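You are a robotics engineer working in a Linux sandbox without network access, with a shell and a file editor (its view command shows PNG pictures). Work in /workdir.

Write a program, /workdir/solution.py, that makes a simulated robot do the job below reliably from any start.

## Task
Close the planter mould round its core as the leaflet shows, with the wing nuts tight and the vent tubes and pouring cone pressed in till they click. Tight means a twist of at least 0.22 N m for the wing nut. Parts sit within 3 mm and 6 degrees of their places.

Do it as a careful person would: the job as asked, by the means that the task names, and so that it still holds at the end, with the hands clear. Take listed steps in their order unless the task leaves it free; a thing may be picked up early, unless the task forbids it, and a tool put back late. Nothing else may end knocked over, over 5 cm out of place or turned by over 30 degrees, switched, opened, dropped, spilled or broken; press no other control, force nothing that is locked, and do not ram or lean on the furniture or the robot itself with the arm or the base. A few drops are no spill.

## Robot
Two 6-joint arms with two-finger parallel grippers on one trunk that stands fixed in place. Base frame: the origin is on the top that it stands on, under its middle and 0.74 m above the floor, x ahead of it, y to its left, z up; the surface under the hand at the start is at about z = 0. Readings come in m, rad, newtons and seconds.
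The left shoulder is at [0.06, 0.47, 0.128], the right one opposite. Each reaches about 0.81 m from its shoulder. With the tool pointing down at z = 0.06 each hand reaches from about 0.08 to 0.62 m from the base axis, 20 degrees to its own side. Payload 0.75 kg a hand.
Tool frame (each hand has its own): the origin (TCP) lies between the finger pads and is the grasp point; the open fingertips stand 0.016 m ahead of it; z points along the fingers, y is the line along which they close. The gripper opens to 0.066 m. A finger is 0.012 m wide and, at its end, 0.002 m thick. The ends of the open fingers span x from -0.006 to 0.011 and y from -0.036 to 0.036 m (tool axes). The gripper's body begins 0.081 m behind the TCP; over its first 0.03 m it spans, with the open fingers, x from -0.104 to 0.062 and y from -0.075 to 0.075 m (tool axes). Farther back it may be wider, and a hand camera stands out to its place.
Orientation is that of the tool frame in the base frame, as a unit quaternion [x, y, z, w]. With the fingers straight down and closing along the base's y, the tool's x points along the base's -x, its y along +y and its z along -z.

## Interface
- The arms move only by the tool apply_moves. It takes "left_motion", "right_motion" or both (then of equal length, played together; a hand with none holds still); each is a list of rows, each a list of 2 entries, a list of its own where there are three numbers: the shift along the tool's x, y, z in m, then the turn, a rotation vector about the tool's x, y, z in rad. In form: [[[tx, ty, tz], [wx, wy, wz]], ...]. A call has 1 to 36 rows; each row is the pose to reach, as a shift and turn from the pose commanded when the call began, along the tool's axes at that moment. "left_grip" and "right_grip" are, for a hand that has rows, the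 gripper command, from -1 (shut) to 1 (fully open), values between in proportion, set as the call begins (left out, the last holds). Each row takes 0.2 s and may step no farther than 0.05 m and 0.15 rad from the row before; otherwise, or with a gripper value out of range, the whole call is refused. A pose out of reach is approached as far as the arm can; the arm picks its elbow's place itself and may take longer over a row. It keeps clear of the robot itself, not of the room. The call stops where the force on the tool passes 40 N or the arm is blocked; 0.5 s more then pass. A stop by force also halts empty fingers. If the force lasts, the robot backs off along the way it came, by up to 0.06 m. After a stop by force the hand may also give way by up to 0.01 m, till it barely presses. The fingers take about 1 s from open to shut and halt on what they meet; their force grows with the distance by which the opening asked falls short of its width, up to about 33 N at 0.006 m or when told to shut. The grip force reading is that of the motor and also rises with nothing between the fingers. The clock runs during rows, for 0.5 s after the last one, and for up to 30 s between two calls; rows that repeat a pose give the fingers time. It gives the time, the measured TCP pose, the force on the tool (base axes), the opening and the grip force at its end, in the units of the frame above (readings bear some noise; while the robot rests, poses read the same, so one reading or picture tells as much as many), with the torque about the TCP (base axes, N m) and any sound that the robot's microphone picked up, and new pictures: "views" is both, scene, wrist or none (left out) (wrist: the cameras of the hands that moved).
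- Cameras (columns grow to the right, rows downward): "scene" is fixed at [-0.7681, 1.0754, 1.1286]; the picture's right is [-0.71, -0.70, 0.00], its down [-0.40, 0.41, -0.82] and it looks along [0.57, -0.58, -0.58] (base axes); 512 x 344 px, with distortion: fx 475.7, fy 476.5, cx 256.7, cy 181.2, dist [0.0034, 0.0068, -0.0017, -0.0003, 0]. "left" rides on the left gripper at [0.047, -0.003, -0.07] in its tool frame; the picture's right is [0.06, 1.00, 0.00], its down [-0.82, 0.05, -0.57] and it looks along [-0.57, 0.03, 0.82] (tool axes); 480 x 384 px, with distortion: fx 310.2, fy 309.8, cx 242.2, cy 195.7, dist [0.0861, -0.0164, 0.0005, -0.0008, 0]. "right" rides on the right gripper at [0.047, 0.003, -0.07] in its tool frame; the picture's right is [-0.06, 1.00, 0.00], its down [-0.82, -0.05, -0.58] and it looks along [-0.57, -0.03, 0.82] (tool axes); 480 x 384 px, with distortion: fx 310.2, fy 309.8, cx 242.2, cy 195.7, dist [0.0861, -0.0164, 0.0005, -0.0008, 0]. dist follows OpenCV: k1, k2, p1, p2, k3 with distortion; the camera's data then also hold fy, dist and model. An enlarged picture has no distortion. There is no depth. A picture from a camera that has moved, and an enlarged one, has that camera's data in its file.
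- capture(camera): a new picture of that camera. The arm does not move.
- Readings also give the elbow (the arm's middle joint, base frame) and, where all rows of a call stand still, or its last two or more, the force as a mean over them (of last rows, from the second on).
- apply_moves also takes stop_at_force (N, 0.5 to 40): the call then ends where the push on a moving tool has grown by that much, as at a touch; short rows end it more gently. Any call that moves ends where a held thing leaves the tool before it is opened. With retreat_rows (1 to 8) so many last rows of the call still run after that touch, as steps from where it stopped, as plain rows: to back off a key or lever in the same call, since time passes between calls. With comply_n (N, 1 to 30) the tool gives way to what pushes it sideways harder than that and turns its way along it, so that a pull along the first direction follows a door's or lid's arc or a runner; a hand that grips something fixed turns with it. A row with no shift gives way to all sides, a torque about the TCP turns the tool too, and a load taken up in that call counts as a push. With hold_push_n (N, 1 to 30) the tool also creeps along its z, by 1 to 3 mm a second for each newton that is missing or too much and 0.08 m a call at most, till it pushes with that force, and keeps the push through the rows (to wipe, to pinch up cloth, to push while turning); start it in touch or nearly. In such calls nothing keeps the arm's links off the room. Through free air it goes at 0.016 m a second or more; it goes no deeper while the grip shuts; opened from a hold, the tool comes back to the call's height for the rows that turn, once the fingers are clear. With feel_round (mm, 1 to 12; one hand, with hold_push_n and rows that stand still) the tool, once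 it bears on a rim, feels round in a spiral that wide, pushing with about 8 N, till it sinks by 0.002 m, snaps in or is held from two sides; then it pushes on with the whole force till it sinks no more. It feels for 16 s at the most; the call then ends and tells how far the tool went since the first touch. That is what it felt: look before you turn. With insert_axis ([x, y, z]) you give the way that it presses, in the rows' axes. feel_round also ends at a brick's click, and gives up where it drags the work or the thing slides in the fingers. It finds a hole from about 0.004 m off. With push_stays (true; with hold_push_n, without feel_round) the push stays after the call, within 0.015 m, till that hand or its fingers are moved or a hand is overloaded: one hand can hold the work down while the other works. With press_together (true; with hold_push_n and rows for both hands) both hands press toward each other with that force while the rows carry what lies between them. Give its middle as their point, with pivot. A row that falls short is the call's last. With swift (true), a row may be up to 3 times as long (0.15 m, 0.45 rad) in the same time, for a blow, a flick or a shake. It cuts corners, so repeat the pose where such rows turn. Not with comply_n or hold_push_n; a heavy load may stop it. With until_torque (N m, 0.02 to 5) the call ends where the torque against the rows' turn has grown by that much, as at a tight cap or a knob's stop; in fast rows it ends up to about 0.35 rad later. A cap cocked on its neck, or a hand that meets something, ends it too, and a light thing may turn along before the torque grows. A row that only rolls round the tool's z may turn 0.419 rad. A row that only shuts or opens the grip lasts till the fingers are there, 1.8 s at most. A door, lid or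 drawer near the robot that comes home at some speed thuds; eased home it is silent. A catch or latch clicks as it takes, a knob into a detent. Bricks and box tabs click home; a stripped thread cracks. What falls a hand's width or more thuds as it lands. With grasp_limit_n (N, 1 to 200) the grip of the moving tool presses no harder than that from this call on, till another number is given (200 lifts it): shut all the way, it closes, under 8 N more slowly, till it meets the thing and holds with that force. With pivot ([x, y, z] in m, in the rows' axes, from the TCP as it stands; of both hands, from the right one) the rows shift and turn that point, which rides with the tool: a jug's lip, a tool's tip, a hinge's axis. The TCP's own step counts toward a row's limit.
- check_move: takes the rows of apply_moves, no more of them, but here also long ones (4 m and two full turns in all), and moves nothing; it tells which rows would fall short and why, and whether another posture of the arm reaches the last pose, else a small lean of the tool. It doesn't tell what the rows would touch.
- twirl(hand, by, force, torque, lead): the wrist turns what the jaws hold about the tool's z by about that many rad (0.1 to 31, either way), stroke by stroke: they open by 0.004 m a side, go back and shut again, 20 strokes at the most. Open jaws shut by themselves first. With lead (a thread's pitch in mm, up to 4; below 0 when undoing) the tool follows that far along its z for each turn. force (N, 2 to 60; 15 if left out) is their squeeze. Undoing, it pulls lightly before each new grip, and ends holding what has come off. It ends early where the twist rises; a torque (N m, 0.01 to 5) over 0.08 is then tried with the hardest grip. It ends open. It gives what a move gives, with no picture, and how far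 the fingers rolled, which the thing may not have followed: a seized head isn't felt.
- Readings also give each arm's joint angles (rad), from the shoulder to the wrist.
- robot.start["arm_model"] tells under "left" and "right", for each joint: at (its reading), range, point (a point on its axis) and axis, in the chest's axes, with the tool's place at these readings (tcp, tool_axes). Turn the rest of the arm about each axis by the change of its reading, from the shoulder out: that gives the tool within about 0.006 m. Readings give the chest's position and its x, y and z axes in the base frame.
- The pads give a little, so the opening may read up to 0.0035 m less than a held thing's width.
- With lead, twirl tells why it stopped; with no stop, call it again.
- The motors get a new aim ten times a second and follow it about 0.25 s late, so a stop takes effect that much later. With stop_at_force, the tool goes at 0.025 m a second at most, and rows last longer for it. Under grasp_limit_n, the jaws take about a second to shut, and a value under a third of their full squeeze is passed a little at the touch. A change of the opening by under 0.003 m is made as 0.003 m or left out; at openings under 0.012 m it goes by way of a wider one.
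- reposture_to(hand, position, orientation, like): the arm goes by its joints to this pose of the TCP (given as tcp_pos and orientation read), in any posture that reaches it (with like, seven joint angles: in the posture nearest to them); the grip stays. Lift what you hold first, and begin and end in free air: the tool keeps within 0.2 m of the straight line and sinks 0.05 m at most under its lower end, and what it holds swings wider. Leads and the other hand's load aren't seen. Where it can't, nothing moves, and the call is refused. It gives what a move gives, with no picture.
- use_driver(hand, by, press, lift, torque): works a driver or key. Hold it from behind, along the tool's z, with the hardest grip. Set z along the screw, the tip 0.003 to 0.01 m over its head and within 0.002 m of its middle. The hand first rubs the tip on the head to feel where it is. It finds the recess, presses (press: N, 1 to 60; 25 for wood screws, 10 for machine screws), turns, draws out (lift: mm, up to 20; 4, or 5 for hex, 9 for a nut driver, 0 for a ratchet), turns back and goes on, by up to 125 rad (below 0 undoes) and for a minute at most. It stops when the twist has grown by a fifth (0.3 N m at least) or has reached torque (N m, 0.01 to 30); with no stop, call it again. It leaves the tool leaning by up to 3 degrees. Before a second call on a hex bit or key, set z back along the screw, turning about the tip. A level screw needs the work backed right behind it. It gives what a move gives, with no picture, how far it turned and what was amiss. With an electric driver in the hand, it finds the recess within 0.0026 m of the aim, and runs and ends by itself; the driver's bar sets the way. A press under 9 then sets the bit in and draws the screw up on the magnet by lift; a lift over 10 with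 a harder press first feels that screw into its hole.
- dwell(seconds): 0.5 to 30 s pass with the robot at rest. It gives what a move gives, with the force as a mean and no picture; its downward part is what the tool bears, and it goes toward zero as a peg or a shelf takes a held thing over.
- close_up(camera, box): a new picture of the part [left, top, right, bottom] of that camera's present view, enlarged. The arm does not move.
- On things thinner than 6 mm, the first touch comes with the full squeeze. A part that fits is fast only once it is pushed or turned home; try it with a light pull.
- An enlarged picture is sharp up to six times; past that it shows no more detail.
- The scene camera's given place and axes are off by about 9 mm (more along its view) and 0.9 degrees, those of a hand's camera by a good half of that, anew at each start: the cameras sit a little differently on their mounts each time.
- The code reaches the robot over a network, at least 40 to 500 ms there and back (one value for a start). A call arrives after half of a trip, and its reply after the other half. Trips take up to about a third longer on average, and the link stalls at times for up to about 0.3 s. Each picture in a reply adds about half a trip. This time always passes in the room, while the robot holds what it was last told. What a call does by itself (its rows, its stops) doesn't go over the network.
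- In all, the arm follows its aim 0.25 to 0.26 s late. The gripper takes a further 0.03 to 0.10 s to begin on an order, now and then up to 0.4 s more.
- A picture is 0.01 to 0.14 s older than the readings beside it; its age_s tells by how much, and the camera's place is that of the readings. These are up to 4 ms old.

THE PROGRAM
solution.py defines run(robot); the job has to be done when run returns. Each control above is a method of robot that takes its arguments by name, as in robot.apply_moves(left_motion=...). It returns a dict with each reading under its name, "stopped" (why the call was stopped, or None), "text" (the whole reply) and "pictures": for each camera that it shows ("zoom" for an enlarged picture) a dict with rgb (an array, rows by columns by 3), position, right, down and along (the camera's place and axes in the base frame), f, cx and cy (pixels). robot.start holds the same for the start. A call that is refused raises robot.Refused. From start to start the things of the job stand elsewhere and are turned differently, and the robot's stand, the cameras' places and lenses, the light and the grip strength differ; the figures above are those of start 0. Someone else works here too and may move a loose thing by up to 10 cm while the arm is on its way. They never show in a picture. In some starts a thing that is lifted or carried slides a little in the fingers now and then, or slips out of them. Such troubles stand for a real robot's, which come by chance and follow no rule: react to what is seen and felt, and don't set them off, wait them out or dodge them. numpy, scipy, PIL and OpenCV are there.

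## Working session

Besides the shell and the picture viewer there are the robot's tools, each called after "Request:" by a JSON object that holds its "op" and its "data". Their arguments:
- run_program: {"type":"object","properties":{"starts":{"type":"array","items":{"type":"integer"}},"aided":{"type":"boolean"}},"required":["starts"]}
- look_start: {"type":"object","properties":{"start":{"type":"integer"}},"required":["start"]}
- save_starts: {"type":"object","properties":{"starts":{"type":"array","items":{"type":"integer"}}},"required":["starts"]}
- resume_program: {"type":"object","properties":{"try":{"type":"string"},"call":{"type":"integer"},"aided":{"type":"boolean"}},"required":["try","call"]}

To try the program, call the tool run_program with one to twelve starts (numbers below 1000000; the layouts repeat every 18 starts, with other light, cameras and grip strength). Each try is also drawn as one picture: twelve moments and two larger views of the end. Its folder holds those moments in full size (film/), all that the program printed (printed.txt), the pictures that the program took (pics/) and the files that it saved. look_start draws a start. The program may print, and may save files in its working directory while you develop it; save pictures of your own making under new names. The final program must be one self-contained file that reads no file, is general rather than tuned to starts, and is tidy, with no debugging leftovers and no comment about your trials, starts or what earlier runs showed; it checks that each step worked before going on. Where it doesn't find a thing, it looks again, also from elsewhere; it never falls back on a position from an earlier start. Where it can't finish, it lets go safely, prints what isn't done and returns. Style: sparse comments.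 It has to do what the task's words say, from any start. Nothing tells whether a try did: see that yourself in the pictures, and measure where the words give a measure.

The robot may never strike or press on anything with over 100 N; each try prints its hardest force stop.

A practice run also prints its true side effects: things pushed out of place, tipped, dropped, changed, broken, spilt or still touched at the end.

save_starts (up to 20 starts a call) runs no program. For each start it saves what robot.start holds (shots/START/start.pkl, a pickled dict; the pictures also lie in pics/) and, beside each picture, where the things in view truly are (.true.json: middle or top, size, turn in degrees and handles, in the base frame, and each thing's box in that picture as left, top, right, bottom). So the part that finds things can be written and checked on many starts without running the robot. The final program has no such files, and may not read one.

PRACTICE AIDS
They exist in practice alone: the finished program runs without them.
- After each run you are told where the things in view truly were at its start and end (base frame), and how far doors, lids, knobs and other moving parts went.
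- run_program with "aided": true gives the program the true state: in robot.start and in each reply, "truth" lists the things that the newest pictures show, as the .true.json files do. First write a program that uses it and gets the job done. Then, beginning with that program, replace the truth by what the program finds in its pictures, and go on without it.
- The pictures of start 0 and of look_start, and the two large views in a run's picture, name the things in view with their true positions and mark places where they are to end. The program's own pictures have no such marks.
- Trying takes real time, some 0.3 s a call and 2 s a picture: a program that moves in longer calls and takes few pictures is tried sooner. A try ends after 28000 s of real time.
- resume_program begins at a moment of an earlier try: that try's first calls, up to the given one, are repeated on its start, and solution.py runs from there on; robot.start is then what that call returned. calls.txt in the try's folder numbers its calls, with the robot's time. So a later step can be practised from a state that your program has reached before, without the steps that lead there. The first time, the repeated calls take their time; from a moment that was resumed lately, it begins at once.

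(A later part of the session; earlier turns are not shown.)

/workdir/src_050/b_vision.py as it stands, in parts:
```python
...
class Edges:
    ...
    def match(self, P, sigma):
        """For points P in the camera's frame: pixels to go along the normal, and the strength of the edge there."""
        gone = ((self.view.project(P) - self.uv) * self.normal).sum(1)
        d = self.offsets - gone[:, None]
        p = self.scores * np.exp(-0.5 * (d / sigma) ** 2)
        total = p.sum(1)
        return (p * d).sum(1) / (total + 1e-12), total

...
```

```bash
cd /workdir; cat src/c_parts.py; cat src/f_plan.py
```

```text
# ---------------------------------------------------------------- the parts (sizes in mm)

QUARTER_TURN = np.pi / 2
DOWN = turn(y=np.pi)
TIP = 0.016


def plate_mesh():
    slab = lathe([(148.5, 0), (148.5, 17), (147.1, 18), (0, 18)], STEEL, 4, [0.2, 0, 0.3, 0])
    disc = lathe([(54.15, 18), (52.35, 23.5), (0, 23.5)], ORANGE, 48)
    pin = lathe([(5.5, 23.5), (5.5, 37), (3.9, 41), (0, 41)], STEEL, 16)
    post = prism([(7.47 * np.cos(a), 7.47 * np.sin(a)) for a in np.arange(6) * np.pi / 3], 18, 108.1, STEEL)
    post += lathe([(3.87, 108.1), (3.87, 122), (1.8, 126.4), (0, 126.4)], STEEL, 12)
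    peg = lathe([(3.85, 18), (3.85, 26), (1.9, 30), (0, 30)], STEEL, 12)
    corner = post.moved(shift(94 * MM)) + peg.moved(shift(72 * MM))
    return (slab + corner.round_z(4)).moved(turn(z=np.pi / 4)) + disc + pin


def quarter_mesh():
    a = np.linspace(-0.784, 0.784, 13)
    wall = [(62 * np.cos(t), 62 * np.sin(t)) for t in a] + [(55 * np.cos(t), 55 * np.sin(t)) for t in a[::-1]]
    mesh = prism(wall, 0, 89.8, [YELLOW] * 12 + [LINER] * 14, ORANGE, ([1] * 14 + [0.1] * 11 + [1]) * 2)
    mesh.V[:13, :2] *= 61 / 62
    flange = [(61.7, 0.1), (83.8, 0.1), (83.8, 6.5), (78.3, 6.5), (78.3, 4.3), (61.7, 4.3)]
    mesh += prism(flange, 0, 89.3, [ORANGE] + [YELLOW] * 5, YELLOW).moved(turn(z=-np.pi / 4))
    mesh += prism([(x, -y) for x, y in flange[::-1]], 0, 89.3, YELLOW).moved(turn(z=np.pi / 4))
    mesh += prism(mirrored([(83, 3.7), (81.2, 7.9), (77, 9.7), (60.5, 11.8)]), 0, 5, YELLOW)
    return mesh + lathe([(4.5, 5.05), (4.2, 5.05), (0, 5.05)], [YELLOW, HOLE], 16, [0, 1, 0]).moved(shift(72 * MM))


def clip_mesh():
    half = [(8.3, 7.6), (8.07, 8.75), (7.42, 9.72), (6.45, 10.37), (5.3, 10.6), (-8.23, 10.6),
            (-8.23, 5.4), (-5.25, 5.4), (-5.25, 7.75), (2.1, 7.75)]
    return prism(mirrored(half), 0, 84, BLACK)


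def lid_mesh():
    z = 7.95
    corner = lathe([(4.9, z), (4.6, z), (0, z)], [YELLOW, HOLE], 16, [0, 1, 0]).moved(shift(66.47 * MM, 66.47 * MM))
    vent = lathe([(7.8, z), (5.4, z), (4, z), (0, z)], [BLUE, YELLOW, HOLE], 16).moved(shift(43 * MM))
    boss = lathe([(16, 7.9), (16, 30), (8.4, 30), (8.4, 7.9)], WHITE, 32, [1, 1, 1, 0])
    return prism(box(78, 78), 0, 7.9, YELLOW) + (corner + vent).round_z(4) + boss


def nut_mesh():
    hub = lathe([(4.2, 11), (4.2, 0), (9.2, 0), (7, 11), (4.2, 11)], STEEL, 20)
    wing = prism([(8.3, 2.2), (11.8, 2.8), (19.8, 11), (19.8, 19.6), (19.1, 21.3), (17.6, 22.7), (14.9, 22.9),
                  (12.2, 22.2), (6.3, 11.2)], -1.7, 1.7, STEEL)
    return hub + wing.moved(turn(x=QUARTER_TURN)).round_z(2)


FINGER_RINGS = ((-73, -30, 27, 8, 30), (-50, -30, 27, 6.5, 27), (-30, -19.15, 16.35, 4.61, 22.7),
                (16, -2.5, 7.5, -0.09, 1.55))


def finger_mesh(side):
    V = [(x, side * y, z) for z, a, b, c, d in FINGER_RINGS for x, y in ((b, c), (b, d), (a, d), (a, c))]
    F = prism(box(1, 1), 0, 1, BLACK).F
    F = np.concatenate([F[:8], F[:8] + 4, F[:8] + 8, F[9::2] + 8])
    mesh = solid(V, F[:, ::side], BLACK, 1.0)
    mesh.W[mesh.E[:, 1] < 12] = 0
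    return mesh


FINGERS = finger_mesh(1), finger_mesh(-1)


def fingers(gap):
    mesh = FINGERS[0].moved(shift(y=gap / 2)) + FINGERS[1].moved(shift(y=-gap / 2))
    mesh.crease[:] = False
    return mesh


def block(x0, x1, y, z0, z1):
    return prism([(x1, -y), (x1, y), (x0, y), (x0, -y)], z0, z1, BLACK)


BODY = (block(-41, 34, 79, -104, -78) + block(-29, 21, 79, -80, -69) + block(-45, 35, 35, -230, -104)
        + block(-111, -45, 29, -137, -88) + block(30, 66, 24, -94, -67))
UPRIGHT, ON_ITS_SIDE = np.eye(4), turn(x=QUARTER_TURN)


class Grip:
    """A way to hold a part: the tool's pose in the part's frame.

    The fingers close level along `yaw`; a positive `lean` brings the camera over the part. Angles in degrees.
    `cost` says how poorly the camera then sees the part go in; `rest` is how the part lies meanwhile;
    `give` is how far the opening may read under the width.
    """

    def __init__(self, point, yaw, lean, width, room, beyond, cost, rest=UPRIGHT, give=4.5):
        self.point = np.array([2.5, 0, 16 - beyond]) * MM
        self.pose = (frame(np.array(point) * MM) @ inv(rest) @ turn(z=(yaw - 90) * DEG) @ DOWN @ turn(y=lean * DEG)
                     @ frame(-self.point))
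        self.width, self.least, self.cost = width * MM, (width - give) * MM, cost
        self.opening = min(OPEN, (width + 2 * room) * MM)
        corners = np.r_[FINGERS[0].V + [0, self.opening / 2, 0], FINGERS[1].V - [0, self.opening / 2, 0], BODY.V]
        self.tips, self.bulk = corners[corners[:, 2] > 0], corners[corners[:, 2] < 0]

    def dip(self, T):
        """How far the open fingertips would reach into the table."""
        return np.maximum(0, 0.5 * MM - placed(T, self.tips)[..., 2].min(-1))


def pinches(point, yaws, leans, width, room, beyond, **more):
    return [Grip(point, yaw, lean, width, room, beyond, cost, **more) for yaw in yaws for lean, cost in leans.items()]


def quarter_grips():
    """By the top of the wall; and, when it has fallen over, across a corner, by a flange or by the foot."""
    def at(r, a, z):
        return r * np.cos(a * DEG), r * np.sin(a * DEG), z

    costs = {(0, 0): 0, (0, 15): 0.2, (15, 0): 0.5, (15, 15): 0.3, (15, 28): 1.2, (28, 15): 1.5, (28, 28): 2,
             (-15, 0): 1.5, (-15, -10): 2.5, (-30, 0): 8}
    grips = [Grip(at(58.5, a, 77), a + flip, lean, 7, 5, 4, cost)
             for (lean, aside), cost in costs.items() for a, flip in ((-aside, 0), (aside, 180))]
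    for side in (1, -1):
        for lean in (55, 65, 75, 90, 110, 130, -55, -65, -75, -90, -110, -130):
            turned, z = np.sign(lean) * 90, 55 if abs(lean) < 90 else 42
            grips.append(Grip(at(69.4, 45 * side, z), 135 * side + turned, lean, 28.8, 5, 5, np.inf))
            grips.append(Grip(at(81, 42.7 * side, z), 45 * side + turned, lean, 6.5, 4, 8, np.inf))
    return grips + pinches((73, 0, 2.5), (0, 180), RELAY_ONLY, 5, 6, 5, rest=ON_ITS_FLANGES, give=3.5)


class Kind:
    """order: how many turns about z look the same (0: all); clue: what marks it in a picture;
    laid: how it can lie besides upright; fallen: how else it may end up; stands: how it is put down, at what cost."""

    def __init__(self, name, mesh, order, count, clue, grips=(), laid=(), fallen=(), stands=((0, UPRIGHT),)):
        self.name, self.mesh, self.order, self.count, self.clue = name, mesh, order, count, clue
        self.grips, self.points = list(grips), surface(mesh, 0.007)
        self.marks = surface(mesh, 0.003, range(11) if STEEL in clue else clue)
        self.centre = (mesh.V.min(0) + mesh.V.max(0)) / 2
        self.size = np.ptp(mesh.V, axis=0)
        self.rests, self.fallen = [self.resting(T) for T in (UPRIGHT, *laid)], [self.resting(T) for T in fallen]
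        self.stands = [(cost, self.resting(T)) for cost, T in stands]
        self.flips = [UPRIGHT]

    def resting(self, T):
        return shift(*-apply(T, self.centre)[:2], -apply(T, self.mesh.V)[:, 2].min()) @ T

    def turned(self, pose, by):
        """The pose that looks the same and is turned about its own axis by about that much."""
        step = 2 * np.pi / (self.order or 1000)
        return pose @ turn(z=step * np.round(by / step))

    def nearest(self, pose, like):
        """Of the poses that look the same, the one that is nearest to another."""
        pose = max((pose @ flip for flip in self.flips), key=lambda T: T[:3, 2] @ like[:3, 2])
        return self.turned(pose, heading((inv(pose) @ like)[:, 0]))

    def differ(self, a, b):
        """How far the thing's points lie apart at two poses, at most."""
        P = self.points[::10]
        return norm(apply(inv(a) @ self.nearest(b, a), P) - P, axis=1).max()

    def settled(self, pose, like):
        """A fitted pose, put exactly at the rest that it is close to."""
        pose = self.nearest(pose, like)
        if abs(pose[2, 2]) < 0.9:
            pose = self.turned(pose, wrap(heading(pose[2]) - QUARTER_TURN))
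        up = max(((pose @ flip)[:3, :3] @ rest[2, :3] for rest in self.rests + self.fallen for flip in self.flips),
                 key=lambda v: v[2])
        return about(pose, apply(pose, self.centre), swing(up, EZ)) if angle(up, EZ) < 6 * DEG else pose


ROUND = range(0, 360, 20)
MILD = {0: 0, 15: 0.2, 30: 0.8, -15: 1, -30: 3}
SIDEWAYS = {90: 0.3, 75: 0, 60: 0, 50: 0.3, 40: 1, -40: 8, -50: 8, -60: 8, -75: 8, -90: 8}
STEEP = {45: 1.5, 60: 2, -45: 5, -60: 6}
ASKEW = -30, 0, 30, 150, 180, 210
RELAY_ONLY = dict.fromkeys(range(-45, 46, 15), np.inf)
FROM_BELOW = dict.fromkeys((105, 120, -105, -120), np.inf)
ON_ITS_WINGS, ON_ITS_RIM, TOPPLING = turn(x=121 * DEG), turn(x=65.7 * DEG), turn(x=105 * DEG)
ON_ITS_BACK, ON_ITS_FLANGES = turn(y=102.4 * DEG), turn(y=-QUARTER_TURN)

PLATE = Kind("plate", plate_mesh(), 4, 1, [ORANGE])
CORE = Kind("core", lathe([(0, 0), (28.4, 0), (26, 66), (23.5, 69), (0, 69)], GREEN, 32), 0, 1, [GREEN],
            pinches((0, 0, 54), ROUND, MILD, 53, 7, 4) + pinches((0, 0, 54), (0, 180), STEEP, 53, 7, 5)
            + pinches((0, 0, 42), (0, 180), RELAY_ONLY, 54, 6, 5, rest=ON_ITS_SIDE),
            fallen=[turn(x=92 * DEG)], stands=[(0, UPRIGHT), (3, turn(x=92 * DEG))])
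QUARTER = Kind("quarter", quarter_mesh(), 1, 4, [ORANGE, YELLOW], quarter_grips(),
               fallen=[ON_ITS_BACK, ON_ITS_FLANGES], stands=[(0, UPRIGHT), (5, ON_ITS_BACK), (5, ON_ITS_FLANGES)])
CLIP = Kind("clip", clip_mesh(), 1, 4, [BLACK],
            pinches((0, 0, 73), (90, 270), {0: 0, 15: 0, 30: 0.5, 45: 1, 60: 2, -15: 3, -30: 8, -45: 8}, 21.2, 5, 4)
            + pinches((0, 0, 73), (0, 180), {0: 1, 15: 1, 30: 1.5, 45: 2, 60: 3, -45: 8}, 16.5, 5, 4)
            + pinches((0, 0, 42), (90, 270), dict.fromkeys((90, -90), np.inf), 21.2, 5, 4)
            + pinches((0, 0, 42), (0, 180), dict.fromkeys((90, -90), np.inf), 16.5, 5, 4),
            fallen=[turn(y=QUARTER_TURN), turn(y=-QUARTER_TURN), ON_ITS_SIDE],
            stands=[(1, UPRIGHT)] + [(0, turn(*v)) for v in np.array([EX, -EX, EY, -EY]) * QUARTER_TURN])
LID = Kind("lid", lid_mesh(), 4, 1, [YELLOW], pinches((0, 0, 18), ROUND, MILD, 32, 8, 4))
NUT = Kind("wing nut", nut_mesh(), 2, 4, [STEEL],
           pinches((0, 0, 15), (0, 180), {**SIDEWAYS, **MILD, **FROM_BELOW}, 39.6, 6, 5)
           + sum((pinches((0, 0, 6), (70, 90, 110, 250, 270, 290), RELAY_ONLY, 16, 6, 3, rest=rest, give=7)
                  for rest in (ON_ITS_SIDE, UPRIGHT)), []),
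           [ON_ITS_SIDE], [ON_ITS_WINGS] + [ON_ITS_SIDE @ turn(z=roll * DEG) for roll in (-22, 22)],
           [(0, UPRIGHT), (3.5, ON_ITS_WINGS)])
TUBE = Kind("vent tube", lathe([(3, 10), (3, 0), (3.01, 0), (3.75, 1.5), (3.75, 7.07), (6.35, 7.07), (6.35, 49),
                                (4, 49), (4, 30)], BLUE, 20, [0, 0.3, 1, 1, 1, 1, 1, 0.3, 0]), 0, 4, [BLUE],
            pinches((0, 0, 36), (0, 180), SIDEWAYS, 12.7, 7, 3.5) + pinches((0, 0, 40), ROUND, MILD, 12.7, 7, 3.5)
            + sum((pinches((0, 0, z), ASKEW, RELAY_ONLY, 12.7, 8, 3.5, rest=ON_ITS_SIDE) for z in (17, 39)), [])
            + sum((pinches((x, 0, 24.5), (90, 270), RELAY_ONLY, 49, 6, 2, rest=ON_ITS_SIDE) for x in (-4, 0, 4)), []),
            [ON_ITS_SIDE], stands=[(0, ON_ITS_SIDE)])
CONE = Kind("pouring cone", lathe([(0, 0), (7, 0), (8.26, 2), (8.26, 15.4), (14.05, 15.4), (14.05, 19.5), (26, 41.2),
                                   (26, 55.2), (24.3, 55.2), (24.3, 41.2), (5, 19.5)], [WHITE] * 7 + [STEEL] * 3, 32,
                                  [0, 1, 1, 1, 1, 1, 1, 1, 0.5, 0, 0]), 0, 1, [STEEL],
            pinches((0, 0, 46), ROUND, MILD, 52, 7, 3, give=10)
            + pinches((0, 0, 48), (0, 180), {**STEEP, **FROM_BELOW}, 52, 7, 4, give=10)
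            + pinches((0, 0, 9), (0, 180), dict.fromkeys((120, 135, 150, -120, -135, -150), np.inf), 16.5, 6, 1),
            [ON_ITS_RIM], [DOWN], [(0, UPRIGHT), (1, ON_ITS_RIM), (6, TOPPLING)])
CLIP.flips.append(shift(z=0.084) @ turn(x=np.pi))
VENT_BLOCK = Kind("vent block", prism(box(140, 30), 0, 22, WOOD), 2, 1, [WOOD])
CLIP_BLOCK = Kind("clip block", prism(box(110, 22.5), 0, 18, WOOD), 2, 1, [WOOD])
CLIP.rests.append(shift(z=0.005))
TUBE.rests.append(shift(z=0.009))
CONE.marks = CONE.marks[CONE.marks[:, 2] > 0.052]
LEAFLET = Kind("leaflet", prism([(1.5, 0), (1.5, 297)] + [(-1.5, h) for h in range(297, -1, -11)], -210, 210, WHITE)
               .moved(turn(y=30 * DEG) @ turn(x=QUARTER_TURN)), 1, 1, [WHITE])

FOOT = (lathe([(111, 0), (111, 20), (0, 20)], BLACK, 8).moved(turn(z=np.pi / 8))
        + lathe([(75, 20), (75, 130), (0, 130)], BLACK, 12)
        + prism(box(70, 75), 0, 75, BLACK).moved(shift(-0.12)))
MAST = sum((prism(box(27, 27), 0, 150 + 50 * k, BLACK).moved(shift(-0.015 * k)) for k in range(12)),
           lathe([(56, 0), (56, 47), (44, 47), (44, 100), (0, 100)], BLACK, 12))
STAND = [(MAST, shift()), (FOOT, shift(0.06, 0.47)), (FOOT, shift(0.06, -0.47))]
BEYOND = [(prism(box(600, 100), 0, z, ANY), shift(0.3, y)) for y, z in ((0.75, 80), (0.83, 380), (-0.88, 380))]
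# ---------------------------------------------------------------- clearance and routes

FINGER_POINTS, BODY_POINTS = surface(FINGERS[0], 0.008), surface(BODY, 0.015)


def hand_points(opening, load=None):
    """The hand and what it holds, in the tool's frame."""
    one = FINGER_POINTS + [0, opening / 2, 0]
    return np.concatenate([one, one * [1, -1, 1], BODY_POINTS] + ([] if load is None else [load]))


class Map:
    """Heights of what stands on the table, grown by several margins."""

    CELL, CORNER, SHAPE = 0.002, np.array([-0.3, -0.9]), (600, 900)
    MARGINS = np.float32([0, 2, 4, 6, 8, 12, 18, 26]) * np.float32(MM)

    def __init__(self, meshes):
        tri = np.concatenate([apply(T, m.V)[m.F[m.N @ T[2, :3] > 0.02]] for m, T in meshes])
        tri = tri[np.argsort(tri[:, :, 2].max(1))]
        cells = np.round(16 * (tri[:, :, 1::-1] - self.CORNER[::-1]) / self.CELL).astype(np.int32)
        height = np.full(self.SHAPE, -1, np.float32)
        for corners, z in zip(cells, tri[:, :, 2].max(1).tolist()):
            cv2.fillConvexPoly(height, corners, z, cv2.LINE_8, 4)
        layers = []
        for margin in self.MARGINS:
            r = int(round(margin / self.CELL))
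            layers.append(cv2.dilate(height, (np.hypot(*np.mgrid[-r:r + 1, -r:r + 1]) < r + 0.45).astype(np.uint8)))
        self.layers = np.stack(layers, -1)

    def gaps(self, P):
        """Each point's distance from the things on the table; below 0 inside them."""
        cell = np.clip(np.round((P[..., :2] - self.CORNER) / self.CELL).astype(int), 0, np.array(self.SHAPE) - 1)
        above = P[..., 2:].astype(np.float32) - self.layers[cell[..., 0], cell[..., 1]]
        return np.minimum(above, self.MARGINS).max(-1)

    def clearance(self, arm, q, points, table=0.0):
        """For each posture in q. `table` is added to the height over the table top."""
        out = []
        for chunk in np.array_split(q, len(q) // 60 + 1):
            elbow, wrist, T = arm.chain(chunk)
            P = placed(T, points)
            forearm = wrist[:, None] + np.linspace(0, 1, 12)[:, None] * (elbow - wrist)[:, None] - 0.04 * EZ
            gap = np.minimum(self.gaps(P).min(1), self.gaps(forearm).min(1))
            out.append(np.minimum(gap, P[..., 2].min(1) + table))
        return np.concatenate(out)


def line(arm, start, end, step=0.015):
    """Postures along a straight line between two poses of the tool, without the first."""
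    move = untwist(inv(start) @ end)
    n = int(max(norm(move[:3]) / step, norm(move[3:]) / 0.1)) + 1
    return arm.ik(np.array([start @ twist(move * k / n) for k in range(1, n + 1)]))


def duration(path):
    return sum(abs((b - a) * [1.5, 1.5, 1.5, 1, 1, 1]).max() for a, b in zip(path, path[1:]))


def route(arm, goal, obstacles, points):
    """Postures that lead to a goal, rising at both ends and between them as far as needed, and their clearance."""
    def raised(q, heights):
        out = [arm.ik(shift(z=h) @ arm.fk(q)) for h in heights]
        return [(0, q)] + [(h, p) for h, p in zip(heights, out) if arm.ease(p) > min(0, arm.ease(q)) - 0.005
                           and abs(p - q).max() < 1.5]

    def upright(q, h):
        return list(line(arm, arm.fk(q), shift(z=h) @ arm.fk(q), 0.04)) if h else []

    start, chance, options = arm.q, np.random.default_rng(0), []
    ends = [raised(q, (0.03, 0.06, 0.1, 0.15, 0.22)) for q in (start, goal)]
    ample = min([0.02] + [obstacles.clearance(arm, np.array([q for _, q in end]), points).max() - MM for end in ends])
    for up, a in ends[0]:
        for down, b in ends[1]:
            half = (a + b) / 2
            detours = half - [0, 0.2, 0, 0, 0, 0] + chance.normal(size=(240 // len(ends[0]) // len(ends[1]), 6)) * 0.35
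            for middle in [m for _, m in raised(half, (0.07, 0.15, 0.25))] + [half - [0, 0.4, 0, 0, 0, 0], *detours]:
                options.append((duration([start, a, middle, b, goal]), up, down, [a, middle, b]))
    best = None
    for _, up, down, via in sorted(options, key=lambda o: o[0]):
        q = np.concatenate([np.linspace(a, b, int(duration([a, b]) / 0.06) + 2) for a, b in zip(via, via[1:])])
        floor = min(0, arm.ease(via[0]), arm.ease(via[2])) - 0.1
        within = arm.ease(q).min() > floor and arm.slack(via[1]) > 0.04
        gap = obstacles.clearance(arm, q[::4], points).min() if within else -1
        if best is None or gap > best[0] + MM:
            gap = min(gap, obstacles.clearance(arm, q, points).min())
            if best is None or gap > best[0] + MM:
                best = gap, upright(start, up) + via[1:2] + upright(goal, down)[::-1] + [goal]
            if gap > ample:
                break
    return best[1], best[0]


BACK = shift(z=-0.055)
RELAY = 3           # the cost of putting a part down on its way


def cheapest(options, surcharge):
    """Of (cost, ...) tuples, the one that is cheapest with its surcharge; None if none is finite."""
    best = None
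    for option in sorted((o for o in options if o[0] < np.inf), key=lambda o: o[0])[:400]:
        if best and option[0] >= best[0]:
            break
        cost = option[0] + surcharge(*option[1:])
        if cost < (best[0] if best else np.inf):
            best = (cost,) + option[1:]
    return best


class Planner:
    """Chooses the arm, the grip and the end pose for bringing a part from one place to another."""

    def __init__(self, arms, kind, obstacles, shelf=()):
        self.arms, self.kind, self.obstacles, self.shelf = arms, kind, obstacles, list(shelf)

    @staticmethod
    def strain(arm, tools):
        ease = np.min([arm.ease(arm.ik(T)) for T in tools], 0)
        return np.where(ease > 0.02, 6 * np.maximum(0, 0.3 - ease), np.inf)

    def room(self, arm, grip, pose):
        """A cost for how near the open hand comes to other things, and to the arm's foot, which the robot shuns."""
        T, hand = pose @ grip.pose, hand_points(grip.opening)
        gap = self.obstacles.clearance(arm, arm.ik(np.array([T, T @ BACK])), hand, table=0.02).min()
        P = apply(T, hand)
        at_foot = np.minimum(0.128 - norm(P[:, :2] - arm.shoulder[:2], axis=1), 0.088 - P[:, 2]).max()
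        return max(0, 9 - gap / MM) ** 2 / 10 + 350 * max(0, at_foot) if gap > 0.0005 else np.inf

    def at_rest(self, arm, grip, poses):
        """The cost of taking the part, or of putting it down, at each of the poses."""
        T = poses @ grip.pose
        dip, low = grip.dip(T), (T[:, 2, :3] @ grip.bulk.T).min(1) + T[:, 2, 3]
        ok = (low > 0.004) & (dip < 0.004) & (T[:, 2, 2] < 0.1)
        cost = 2 * (1 + T[:, 2, 2]) + 2 * abs(T[:, 2, 1]) + 400 * dip + 200 * np.maximum(0, 0.012 - low)
        cost[~ok], T = np.inf, T[ok]
        if ok.any():
            cost[ok] += self.strain(arm, [T, T @ BACK, shift(z=0.06) @ T])
        return cost

    def take(self, arm, grip, pose):
        cost = self.at_rest(arm, grip, pose[None])[0]
        return cost + self.room(arm, grip, pose) if cost < np.inf else cost

    def takes(self, pose, failed=()):
        options = [(self.take(arm, grip, pose) + 2 * failed.count(grip), arm, grip)
                   for arm in self.arms for grip in self.kind.grips]
        return sorted((o for o in options if o[0] < np.inf), key=lambda o: o[0])

    def end(self, arm, grip, goals, rise, near=None):
        """The cheapest of the goals for this grip, to be come at from `rise` above."""
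        T = goals @ grip.pose
        costs = grip.cost + self.strain(arm, [T, shift(z=rise / 2) @ T, shift(z=rise) @ T, T @ BACK])
        if near is not None:
            costs = costs + 0.1 * abs(arm.ik(T) - near).max(1)
        return cheapest(zip(costs, goals), lambda goal: self.room(arm, grip, goal))

    def direct(self, takes, pose, goals, rise):
        ends = {}

        def surcharge(arm, grip):
            ends[arm, grip] = self.end(arm, grip, goals, rise, arm.ik(pose @ grip.pose))
            return ends[arm, grip][0] - grip.cost if ends[arm, grip] else np.inf

        best = cheapest([(c + grip.cost, arm, grip) for c, arm, grip in takes], surcharge)
        return best and best + (ends[best[1:]][1],)

    def spots(self, stands):
        """Poses at which the part could be put down, and a cost for each."""
        grid = np.mgrid[0.12:0.53:0.035, -0.42:0.45:0.035].reshape(2, -1).T
        grid = grid[self.obstacles.gaps(np.c_[grid, np.zeros(len(grid))]) > 0.025]
        ground = np.array([flat(x, y, yaw * DEG) for x, y in grid for yaw in range(0, 360, 30)])
        poses = np.concatenate([ground @ rest for _, rest in stands])
        gap = self.obstacles.gaps(placed(poses, self.kind.points[::len(self.kind.points) // 30]) * [1, 1, 0]).min(1)
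        costs = np.repeat([cost for cost, _ in stands], len(ground)) + 100 * (0.026 - gap)
        return np.array(list(poses[gap > 0.01]) + self.shelf), np.r_[costs[gap > 0.01], [0.5] * len(self.shelf)]

    def relay(self, takes, goals, rise):
        """A spot from which the part can be taken in a better way, if need be after one more such stop."""
        spots, stop = self.spots(self.kind.stands)
        if not (takes and len(spots)):
            return None
        stop += 0.5 * norm(spots[:, :2, 3] - goals[0, :2, 3], axis=1)
        hands = [(arm, grip) for arm in self.arms for grip in self.kind.grips]
        at = np.array([self.at_rest(*hand, spots) for hand in hands])
        ends = [row.min() + hand[1].cost < np.inf and self.end(*hand, goals, rise) for hand, row in zip(hands, at)]
        ends = np.array([end[0] if end else np.inf for end in ends])
        onward = np.minimum(ends, RELAY + (at + stop + (at + ends[:, None]).min(0)).min(1))
        first = np.array([c + 2 * (grip.cost == np.inf) + at[hands.index((arm, grip))] for c, arm, grip in takes])
        second = at + onward[:, None]
        options = [(first[i, k] + stop[k] + second[j, k], takes[i][1:], hands[j], spots[k])
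                   for k, (i, j) in enumerate(zip(first.argmin(0), second.argmin(0)))]
        best = cheapest(options, lambda a, b, spot: self.room(*a, spot) + self.room(*b, spot))
        return best and (best[0] + RELAY, *best[1], best[3])
```

```bash
cd /workdir; ls runs | tail -50 | tr '\n' ' '; echo; cat dev/lab.py; cat dev/full.py; grep -h "examine" runs/04[5-8]_*/printed.txt | head -8
```

```text
044_start32 044_start35 044_start39 044_start40 044_start45 045_start0 046_start55 046_start56 046_start57 046_start58 046_start59 046_start61 046_start62 046_start63 046_start65 046_start68 046_start69 046_start70 047_start55 047_start57 047_start59 048_start55 048_start57 049_start72 049_start73 049_start74 049_start75 049_start76 049_start77 049_start78 049_start79 049_start82 049_start84 049_start85 049_start89 050_start112 050_start113 050_start114 050_start115 050_start116 050_start117 050_start118 050_start119 050_start120 050_start121 050_start122 050_start123 052_start113 052_start116 052_start120 
"""dev harness: checkpoints, logging, truth seeds"""
from eng import *
import copyreg, time, traceback, os
KINDS={k.name:k for k in list(globals().values()) if isinstance(k,Kind)}
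def _kind(n): return KINDS[n]
copyreg.pickle(Kind,lambda k:(_kind,(k.name,)))
def _view(u8,d):
    v=View.__new__(View); v.__dict__.update(d); v.rgb=u8.astype(np.float32); return v
copyreg.pickle(View,lambda v:(_view,(v.rgb.astype(np.float16),{k:x for k,x in v.__dict__.items() if k!='rgb'})))
def say(*a):
    with open('o.txt','a') as f: print(' '.join(' '.join(str(x).split()) if isinstance(x,np.ndarray) else str(x) for x in a),file=f)
def U(T): return np.round(untwist(T)*np.repeat([1e3,1/DEG],3),1)+0.0
import eng; eng.U=U
class Rob:
    def __init__(s,robot,n=0,start=None):
        s.r=robot; s.n=n; s.Refused=robot.Refused; s.start=start or robot.start; s.log=[]; s.truth={}; s.truths=[]; s.time=0; s.wall=0
    def __getattr__(s,name):
        if name.startswith('__'): raise AttributeError(name)
        def f(**k):
            t=time.time(); out=getattr(s.r,name)(**k); s.n+=1; s.wall+=time.time()-t
            s.time=out.get('time_s',s.time)
            if 'truth' in out:
                s.truth=out['truth']
                if name=='close_up': s.truths.append(s.truth)
            s.log.append((s.n,name,k,dict({a:b for a,b in out.items() if a!='pictures' and (a!='truth' or name=='close_up')},cams={c:{a:b for a,b in p.items() if a!='rgb'} for c,p in out.get('pictures',{}).items()})))
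            known=('time_s','left_','right_','chest ')
            extra=[l for l in out['text'].split('\n') if l and not l.startswith(known) and 'of its own' not in l and 'joints allow' not in l and not l.startswith('truth')]
            if extra or out['stopped']: name=='capture' or say('   [%d %s]'%(s.n,name),out['stopped'] or '',' | '.join(extra)[:400])
            return out
        return f
    def __reduce__(s): return (dict,(dict(n=s.n,start=s.start),))
def checkpoint(job,name):
    os.makedirs('/workdir/ck',exist_ok=True)
    pickle.dump(job,open('/workdir/ck/%s.pkl'%name,'wb'))
    say('== checkpoint',name,os.path.basename(os.getcwd()),'call',job.robot.n,'t=%.0f'%job.robot.time)
def restore(robot,name):
    job=pickle.load(open('/workdir/ck/%s.pkl'%name,'rb'))
    job.robot=Rob(robot,**job.robot)
    for a in job.arms: a.robot=job.robot
    return job
def snap(job,tag,shots,*fits):
    ims=[draw(s.view,[e for f in fits for e in f.edges if e.view is s.view]) for s in shots]
    cv2.imwrite('d_%04d_%s.jpg'%(job.robot.n,tag.replace(' ','')),np.hstack(ims))
def rel(a,b,c): O=frame(c); return U(inv(a@O)@b@O)
def note(self,what,*a):
    sp=lambda f:'%.2f/%d'%(f.support,f.seen)
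    if what=='cal': pass
    elif what=='first': say('  first',a[0].name,'%.2f %.2f'%(a[1].vote,a[1].quality),U(a[1].pose))
    elif what=='calibrated': say('  misfit %.1f %.1f'%(np.median(a[0].misfit),a[0].misfit.max()),U(self.plate.pose))
    elif what=='found':
        if a[1]: say('  found',a[0].name,'|'.join('%.2f (%.2f,%.2f)'%(f.support,*f.centre[:2]) for f in a[1][:a[0].count+1]))
    elif what=='candidates': say('  candidates',a[0].name,'|'.join('%.2f (%.3f,%.3f,%.3f)'%(f.support,*f.centre) for f in a[1]))
    elif what=='zoom': say('  zoom',sp(a[0])); snap(self,'z',[a[1]],a[0])
    elif what=='stock': cv2.imwrite('top.png',top(self,a[0]))
    elif what=='step':
        n=sum(t.done for t in self.things); say('== step',n,a[0].name,'call',self.robot.n,'t=%.0f'%self.robot.time); pickle.dump(self,open('ck_%d.pkl'%n if not os.path.exists('ck_%d.pkl'%n) else 'ck_%d_%d.pkl'%(n,self.robot.n),'wb'))
    elif what=='mould':
        fit,shot=a; say('  mould',sp(fit),U(inv(self.plate.pose)@fit.pose)); snap(self,'m',[shot],fit,*[f for f in getattr(note,'held',[]) if f.edges[0].view is shot.view])
    elif what=='held':
        arm,firm,slid,shot=a; t=shot.tool(); say('  held',sp(firm),U(inv(t)@firm.pose@inv(arm.grasp)),sp(slid),U(inv(t)@slid.pose@inv(arm.grasp))); note.held=[slid if slid.support>firm.support+.1 else firm]
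    elif what=='examine':
        thing,fits,shot,plate=a; ref=plate@thing.seat if thing.seat is not None else thing.pose
        say('  examine',*[x for f in fits for x in (sp(f),rel(ref,f.pose,thing.kind.centre*[1,1,0]))]); snap(self,'x',[shot],fits[0])
    elif what=='locate':
        thing,fits,best,shot=a; say('  locate',[sp(f) for f in fits],U(inv(frame(thing.centre()))@best.pose@inv(thing.pose)@frame(thing.centre()))); snap(self,'l',[shot],best)
    elif what=='go':
        if a[2]<0.008: say('  go',a[0],np.round(a[1],2),'gap %.0f'%(a[2]*1e3),a[3])
    else: say(' ',what,*a)
def top(job,shots):
    G=np.mgrid[.72:-.08:-.001,.66:-.66:-.001].transpose(1,2,0); P=np.dstack([G,np.full(G.shape[:2],.01)]); best=np.full(G.shape[:2],9.); im=np.zeros(G.shape[:2]+(3,),np.float32)
    for sh in shots:
        uv=sh.pixels(P).astype(np.float32); free=cv2.remap(np.float32(1-silhouette(sh,[])),uv,None,cv2.INTER_NEAREST)
        d=np.where(free>0,norm(P[...,:2]-sh.camera()[:2,3],axis=2),9); m=d<best; best[m]=d[m]; im[m]=cv2.remap(sh.view.rgb,uv,None,cv2.INTER_LINEAR)[m]
    im=(np.clip(im*1.4,0,1)*255).astype(np.uint8)[:,:,::-1].copy()
    for t in job.things:
        for p in t.points()[t.points()[:,2]<.02][::2]: cv2.circle(im,(int((.66-p[1])*1e3),int((.72-p[0])*1e3)),1,(0,255,0),-1)
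    return im
def resume(robot,path):
    job=pickle.load(open('/workdir/runs/'+path,'rb')); job.robot=Rob(robot,**job.robot)
    for a in job.arms: a.robot=job.robot
    return job
Hands.note=note
def truth_pose(t):
    x,y,z=t['centre']; yaw=t['yaw']*DEG; n=t['name']
    if n=='mould plate': return PLATE,flat(x,y,yaw)
    if n=='mould core': return CORE,flat(x,y,0)
    if n=='mould quarter': return QUARTER,flat(x,y,yaw)@shift(-.061)
    if n=='flange clip': return CLIP,flat(x,y,yaw,.005)
    if n=='mould lid': return LID,flat(x,y,yaw)
    if n=='wing nut': return NUT,flat(x,y,yaw,.009)@turn(x=np.pi/2)@shift(z=-.0115)
    if n=='vent tube': return TUBE,flat(x,y,yaw+np.pi/2,.0065)@turn(x=np.pi/2)@shift(z=-.0245)
    if n=='pouring cone': return CONE,flat(x,y,0)
def watchdog(cpu=2500,wall=4500):
    import threading
    t0=time.time(); c0=time.process_time()
    def watch():
        while True:
            threading.Event().wait(5)
            if time.process_time()-c0>cpu or time.time()-t0>wall: say('WATCHDOG'); os._exit(1)
    threading.Thread(target=watch,daemon=True).start()
def guarded(f):
    def run(robot):
        box=[]; t=time.time(); watchdog(); pickle.dump(robot.start,open('start.pkl','wb'))
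        try: f(robot,box)
        except Exception: say(traceback.format_exc())
        if box:
            r=box[0].robot; pickle.dump(r.log,open('log.pkl','wb'))
            say('calls',r.n,'sim %.0f'%r.time,'wall %.0f'%(time.time()-t),'in calls %.0f'%r.wall,'cpu %.0f'%time.process_time())
    return run

def truths(job,name):
    return [(t['centre'],t['yaw'],t['tilt']) for t in job.robot.truth if name in t['name']]

import json
class Replay:
    """gives back a run's replies in order, whatever is asked"""
    class Refused(Exception): pass
    def __init__(s,folder):
        s.folder=folder; s.log=pickle.load(open(folder+'/log.pkl','rb')); s.start=pickle.load(open(folder+'/start.pkl','rb')); s.k=0
        s.files=sorted((f for f in glob.glob(folder+'/pics/*.png') if '/000_' not in f),key=lambda f:int(os.path.basename(f).split('_')[0]))
    def __getattr__(s,name):
        def f(**k):
            n,nm,args,out=s.log[s.k]; s.k+=1; assert nm==name,(n,nm,name)
            out=dict(out,pictures={})
            for cam in out['cams']: out['pictures'][cam]=dict(out['cams'][cam],rgb=cv2.imread(s.files.pop(0))[:,:,::-1].copy())
            return out
        return f
def all_truths(lists):
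    out={}
    for L in lists:
        for t in L: out[t['name'],round(t['centre'][0],2),round(t['centre'][1],2)]=t
    return list(out.values())
class Run:
    """offline access to a run's pictures"""
    def __init__(s,name,ck=None):
        s.folder='/workdir/runs/'+name.strip('/'); s.log=pickle.load(open(s.folder+'/log.pkl','rb'))
        s.by={n:(nm,a,o) for n,nm,a,o in s.log}
        fs=sorted((f for f in glob.glob(s.folder+'/pics/*.png') if '/000_' not in f),key=lambda f:int(os.path.basename(f).split('_')[0]))
        s.pics=dict(zip([n for n,nm,a,o in s.log for c in o['cams']],fs))
        s.load(ck)
    def load(s,ck=None):
        s.job=pickle.load(open(s.folder+'/ck_%d.pkl'%ck if ck is not None else sorted(glob.glob(s.folder+'/ck_*.pkl'))[0],'rb')); return s.job
    def shot(s,n):
        nm,a,o=s.by[n]; arm=[x for x in s.job.arms if x.side==a['camera']][0]
        for k in range(n,0,-1):
            if k in s.by and arm.side+'_tcp_pos' in s.by[k][2]: arm.read(s.by[k][2]); break
        return Shot(arm,dict(o['cams']['zoom'],rgb=cv2.imread(s.pics[n])[:,:,::-1].copy()))
    def truth(s,n,name=''):
        return [t for t in s.by[n][2].get('truth',[]) if name in t['name']]
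class Abort(BaseException): pass
_note=note
def capped(self,what,*a):
    _note(self,what,*a)
    if what=='TROUBLE':
        capped.n+=1; say('    truth',[(t['name'][-7:],t['centre'],t['tilt']) for t in self.robot.truth if t['tilt'] not in (0,90)][:4])
        if capped.n>capped.most or self.robot.time>capped.time: raise RuntimeError('dev cap')
capped.n=0; capped.most=9; capped.time=2500
Hands.note=capped
Arm.force=property(lambda a:np.array(a.reply[a.side+'_ft_force']))
Arm.squeeze=property(lambda a:a.reply[a.side+'_gripper_force'])
import sys; sys.path.insert(0,'/workdir/dev')
from lab import *
@guarded
def run(robot,box):
    job=Job(Rob(robot)); box.append(job)
    try:
        job.get_ready(); job.build()
    except Trouble as t: say('GAVE UP',t)
    job.finish(); say('LEFT',[(k.name,job.undone(k)) for k in SEATS if job.undone(k)])
```

```bash
cd /workdir; cat > tmp/st.py <<'E'
import glob,re,collections,numpy as np
D=collections.defaultdict(list)
for f in sorted(glob.glob('runs/04[4-8]_*/o.txt')):
    kind=None
    for l in open(f):
        m=re.match(r'== step \d+ (.*) call',l)
        if m: kind=m.group(1)
        m=re.match(r'\s+examine (\d\.\d+)/(\d+)',l)
        if m and kind: D[kind].append((float(m.group(1)),int(m.group(2))))
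for k,v in D.items():
    v=np.array(v); print(k,len(v),'support',np.percentile(v[:,0],[0,2,10,50]).round(2),'seen',np.percentile(v[:,1],[0,2,10,50]))
E
python tmp/st.py; ls runs/046_start57 | grep ck_ | tr '\n' ' '; grep "== step" runs/046_start57/o.txt; ls dev
```

```text
core 24 support [0.37 0.38 0.43 0.72] seen [220. 220. 220. 220.]
quarter 128 support [0.56 0.58 0.61 0.7 ] seen [124.   130.62 149.1  173.  ]
clip 101 support [0.43 0.47 0.55 0.66] seen [ 58. 120. 128. 150.]
lid 24 support [0.54 0.54 0.58 0.66] seen [220. 220. 220. 220.]
wing nut 196 support [0.16 0.49 0.56 0.61] seen [142.  202.4 218.  220. ]
vent tube 182 support [0.15 0.48 0.55 0.65] seen [ 71.  80.  96. 100.]
pouring cone 28 support [0.06 0.07 0.69 0.84] seen [150.  158.1 167.  177. ]
ck_0.pkl ck_1.pkl ck_10.pkl ck_11.pkl ck_12.pkl ck_12_496.pkl ck_13.pkl ck_14.pkl ck_15.pkl ck_16.pkl ck_16_799.pkl ck_17.pkl ck_18.pkl ck_2.pkl ck_3.pkl ck_4.pkl ck_5.pkl ck_6.pkl ck_7.pkl ck_8.pkl ck_9.pkl == step 0 core call 66 t=139
== step 1 quarter call 92 t=196
== step 2 quarter call 118 t=242
== step 3 quarter call 153 t=300
== step 4 quarter call 177 t=340
== step 5 clip call 217 t=403
== step 6 clip call 234 t=440
== step 7 clip call 257 t=487
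== step 8 clip call 276 t=540
== step 9 lid call 300 t=607
== step 10 wing nut call 327 t=653
== step 11 wing nut call 392 t=811
== step 12 wing nut call 490 t=1054
== step 12 wing nut call 496 t=1068
== step 13 wing nut call 575 t=1269
== step 14 vent tube call 657 t=1476
== step 15 vent tube call 691 t=1556
== step 16 vent tube call 731 t=1636
== step 16 vent tube call 799 t=1815
== step 17 vent tube call 832 t=1886
== step 18 pouring cone call 882 t=1991
__pycache__
a_tmp.py
base.py
build.py
dbg.py
eng.py
ex.py
fit_base.py
fit_finger.py
fit_lid.py
fit_parts.py
fit_plate.py
fit_plate2.py
flakes.py
full.py
kin0.py
lab.py
last.sh
leaf.py
mont.py
p_relax.py
part.py
replay.py
servo0.py
servo1.py
servo2.py
servo3.py
servo4.py
servo5.py
servo6.py
servo7.py
servo8.py
servo9.py
shapes.py
show7.py
show8.py
sum.sh
t1.py
t_45.py
t_50.py
t_above.py
t_bias.py
t_blk.py
t_body.py
t_body2.py
t_c40.py
t_calls.py
t_chk.py
t_chk2.py
t_chk3.py
t_collect.py
t_cone2.py
t_cover.py
t_end.py
t_enter.py
t_fall.py
t_find.py
t_fing.py
t_fing2.py
t_fing3.py
t_flip.py
t_foot.py
t_mo.py
t_moved.py
t_near.py
t_off.py
t_ph.py
t_ph2.py
t_ph3.py
t_ph4.py
t_ph5.py
t_pl.py
t_plan.py
t_q.py
t_rep.py
t_scene.py
t_seat.py
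t_seq.py
t_show.py
t_side.py
t_slip.py
t_stiff.py
t_take.py
t_zoom.py
test_cal.py
```

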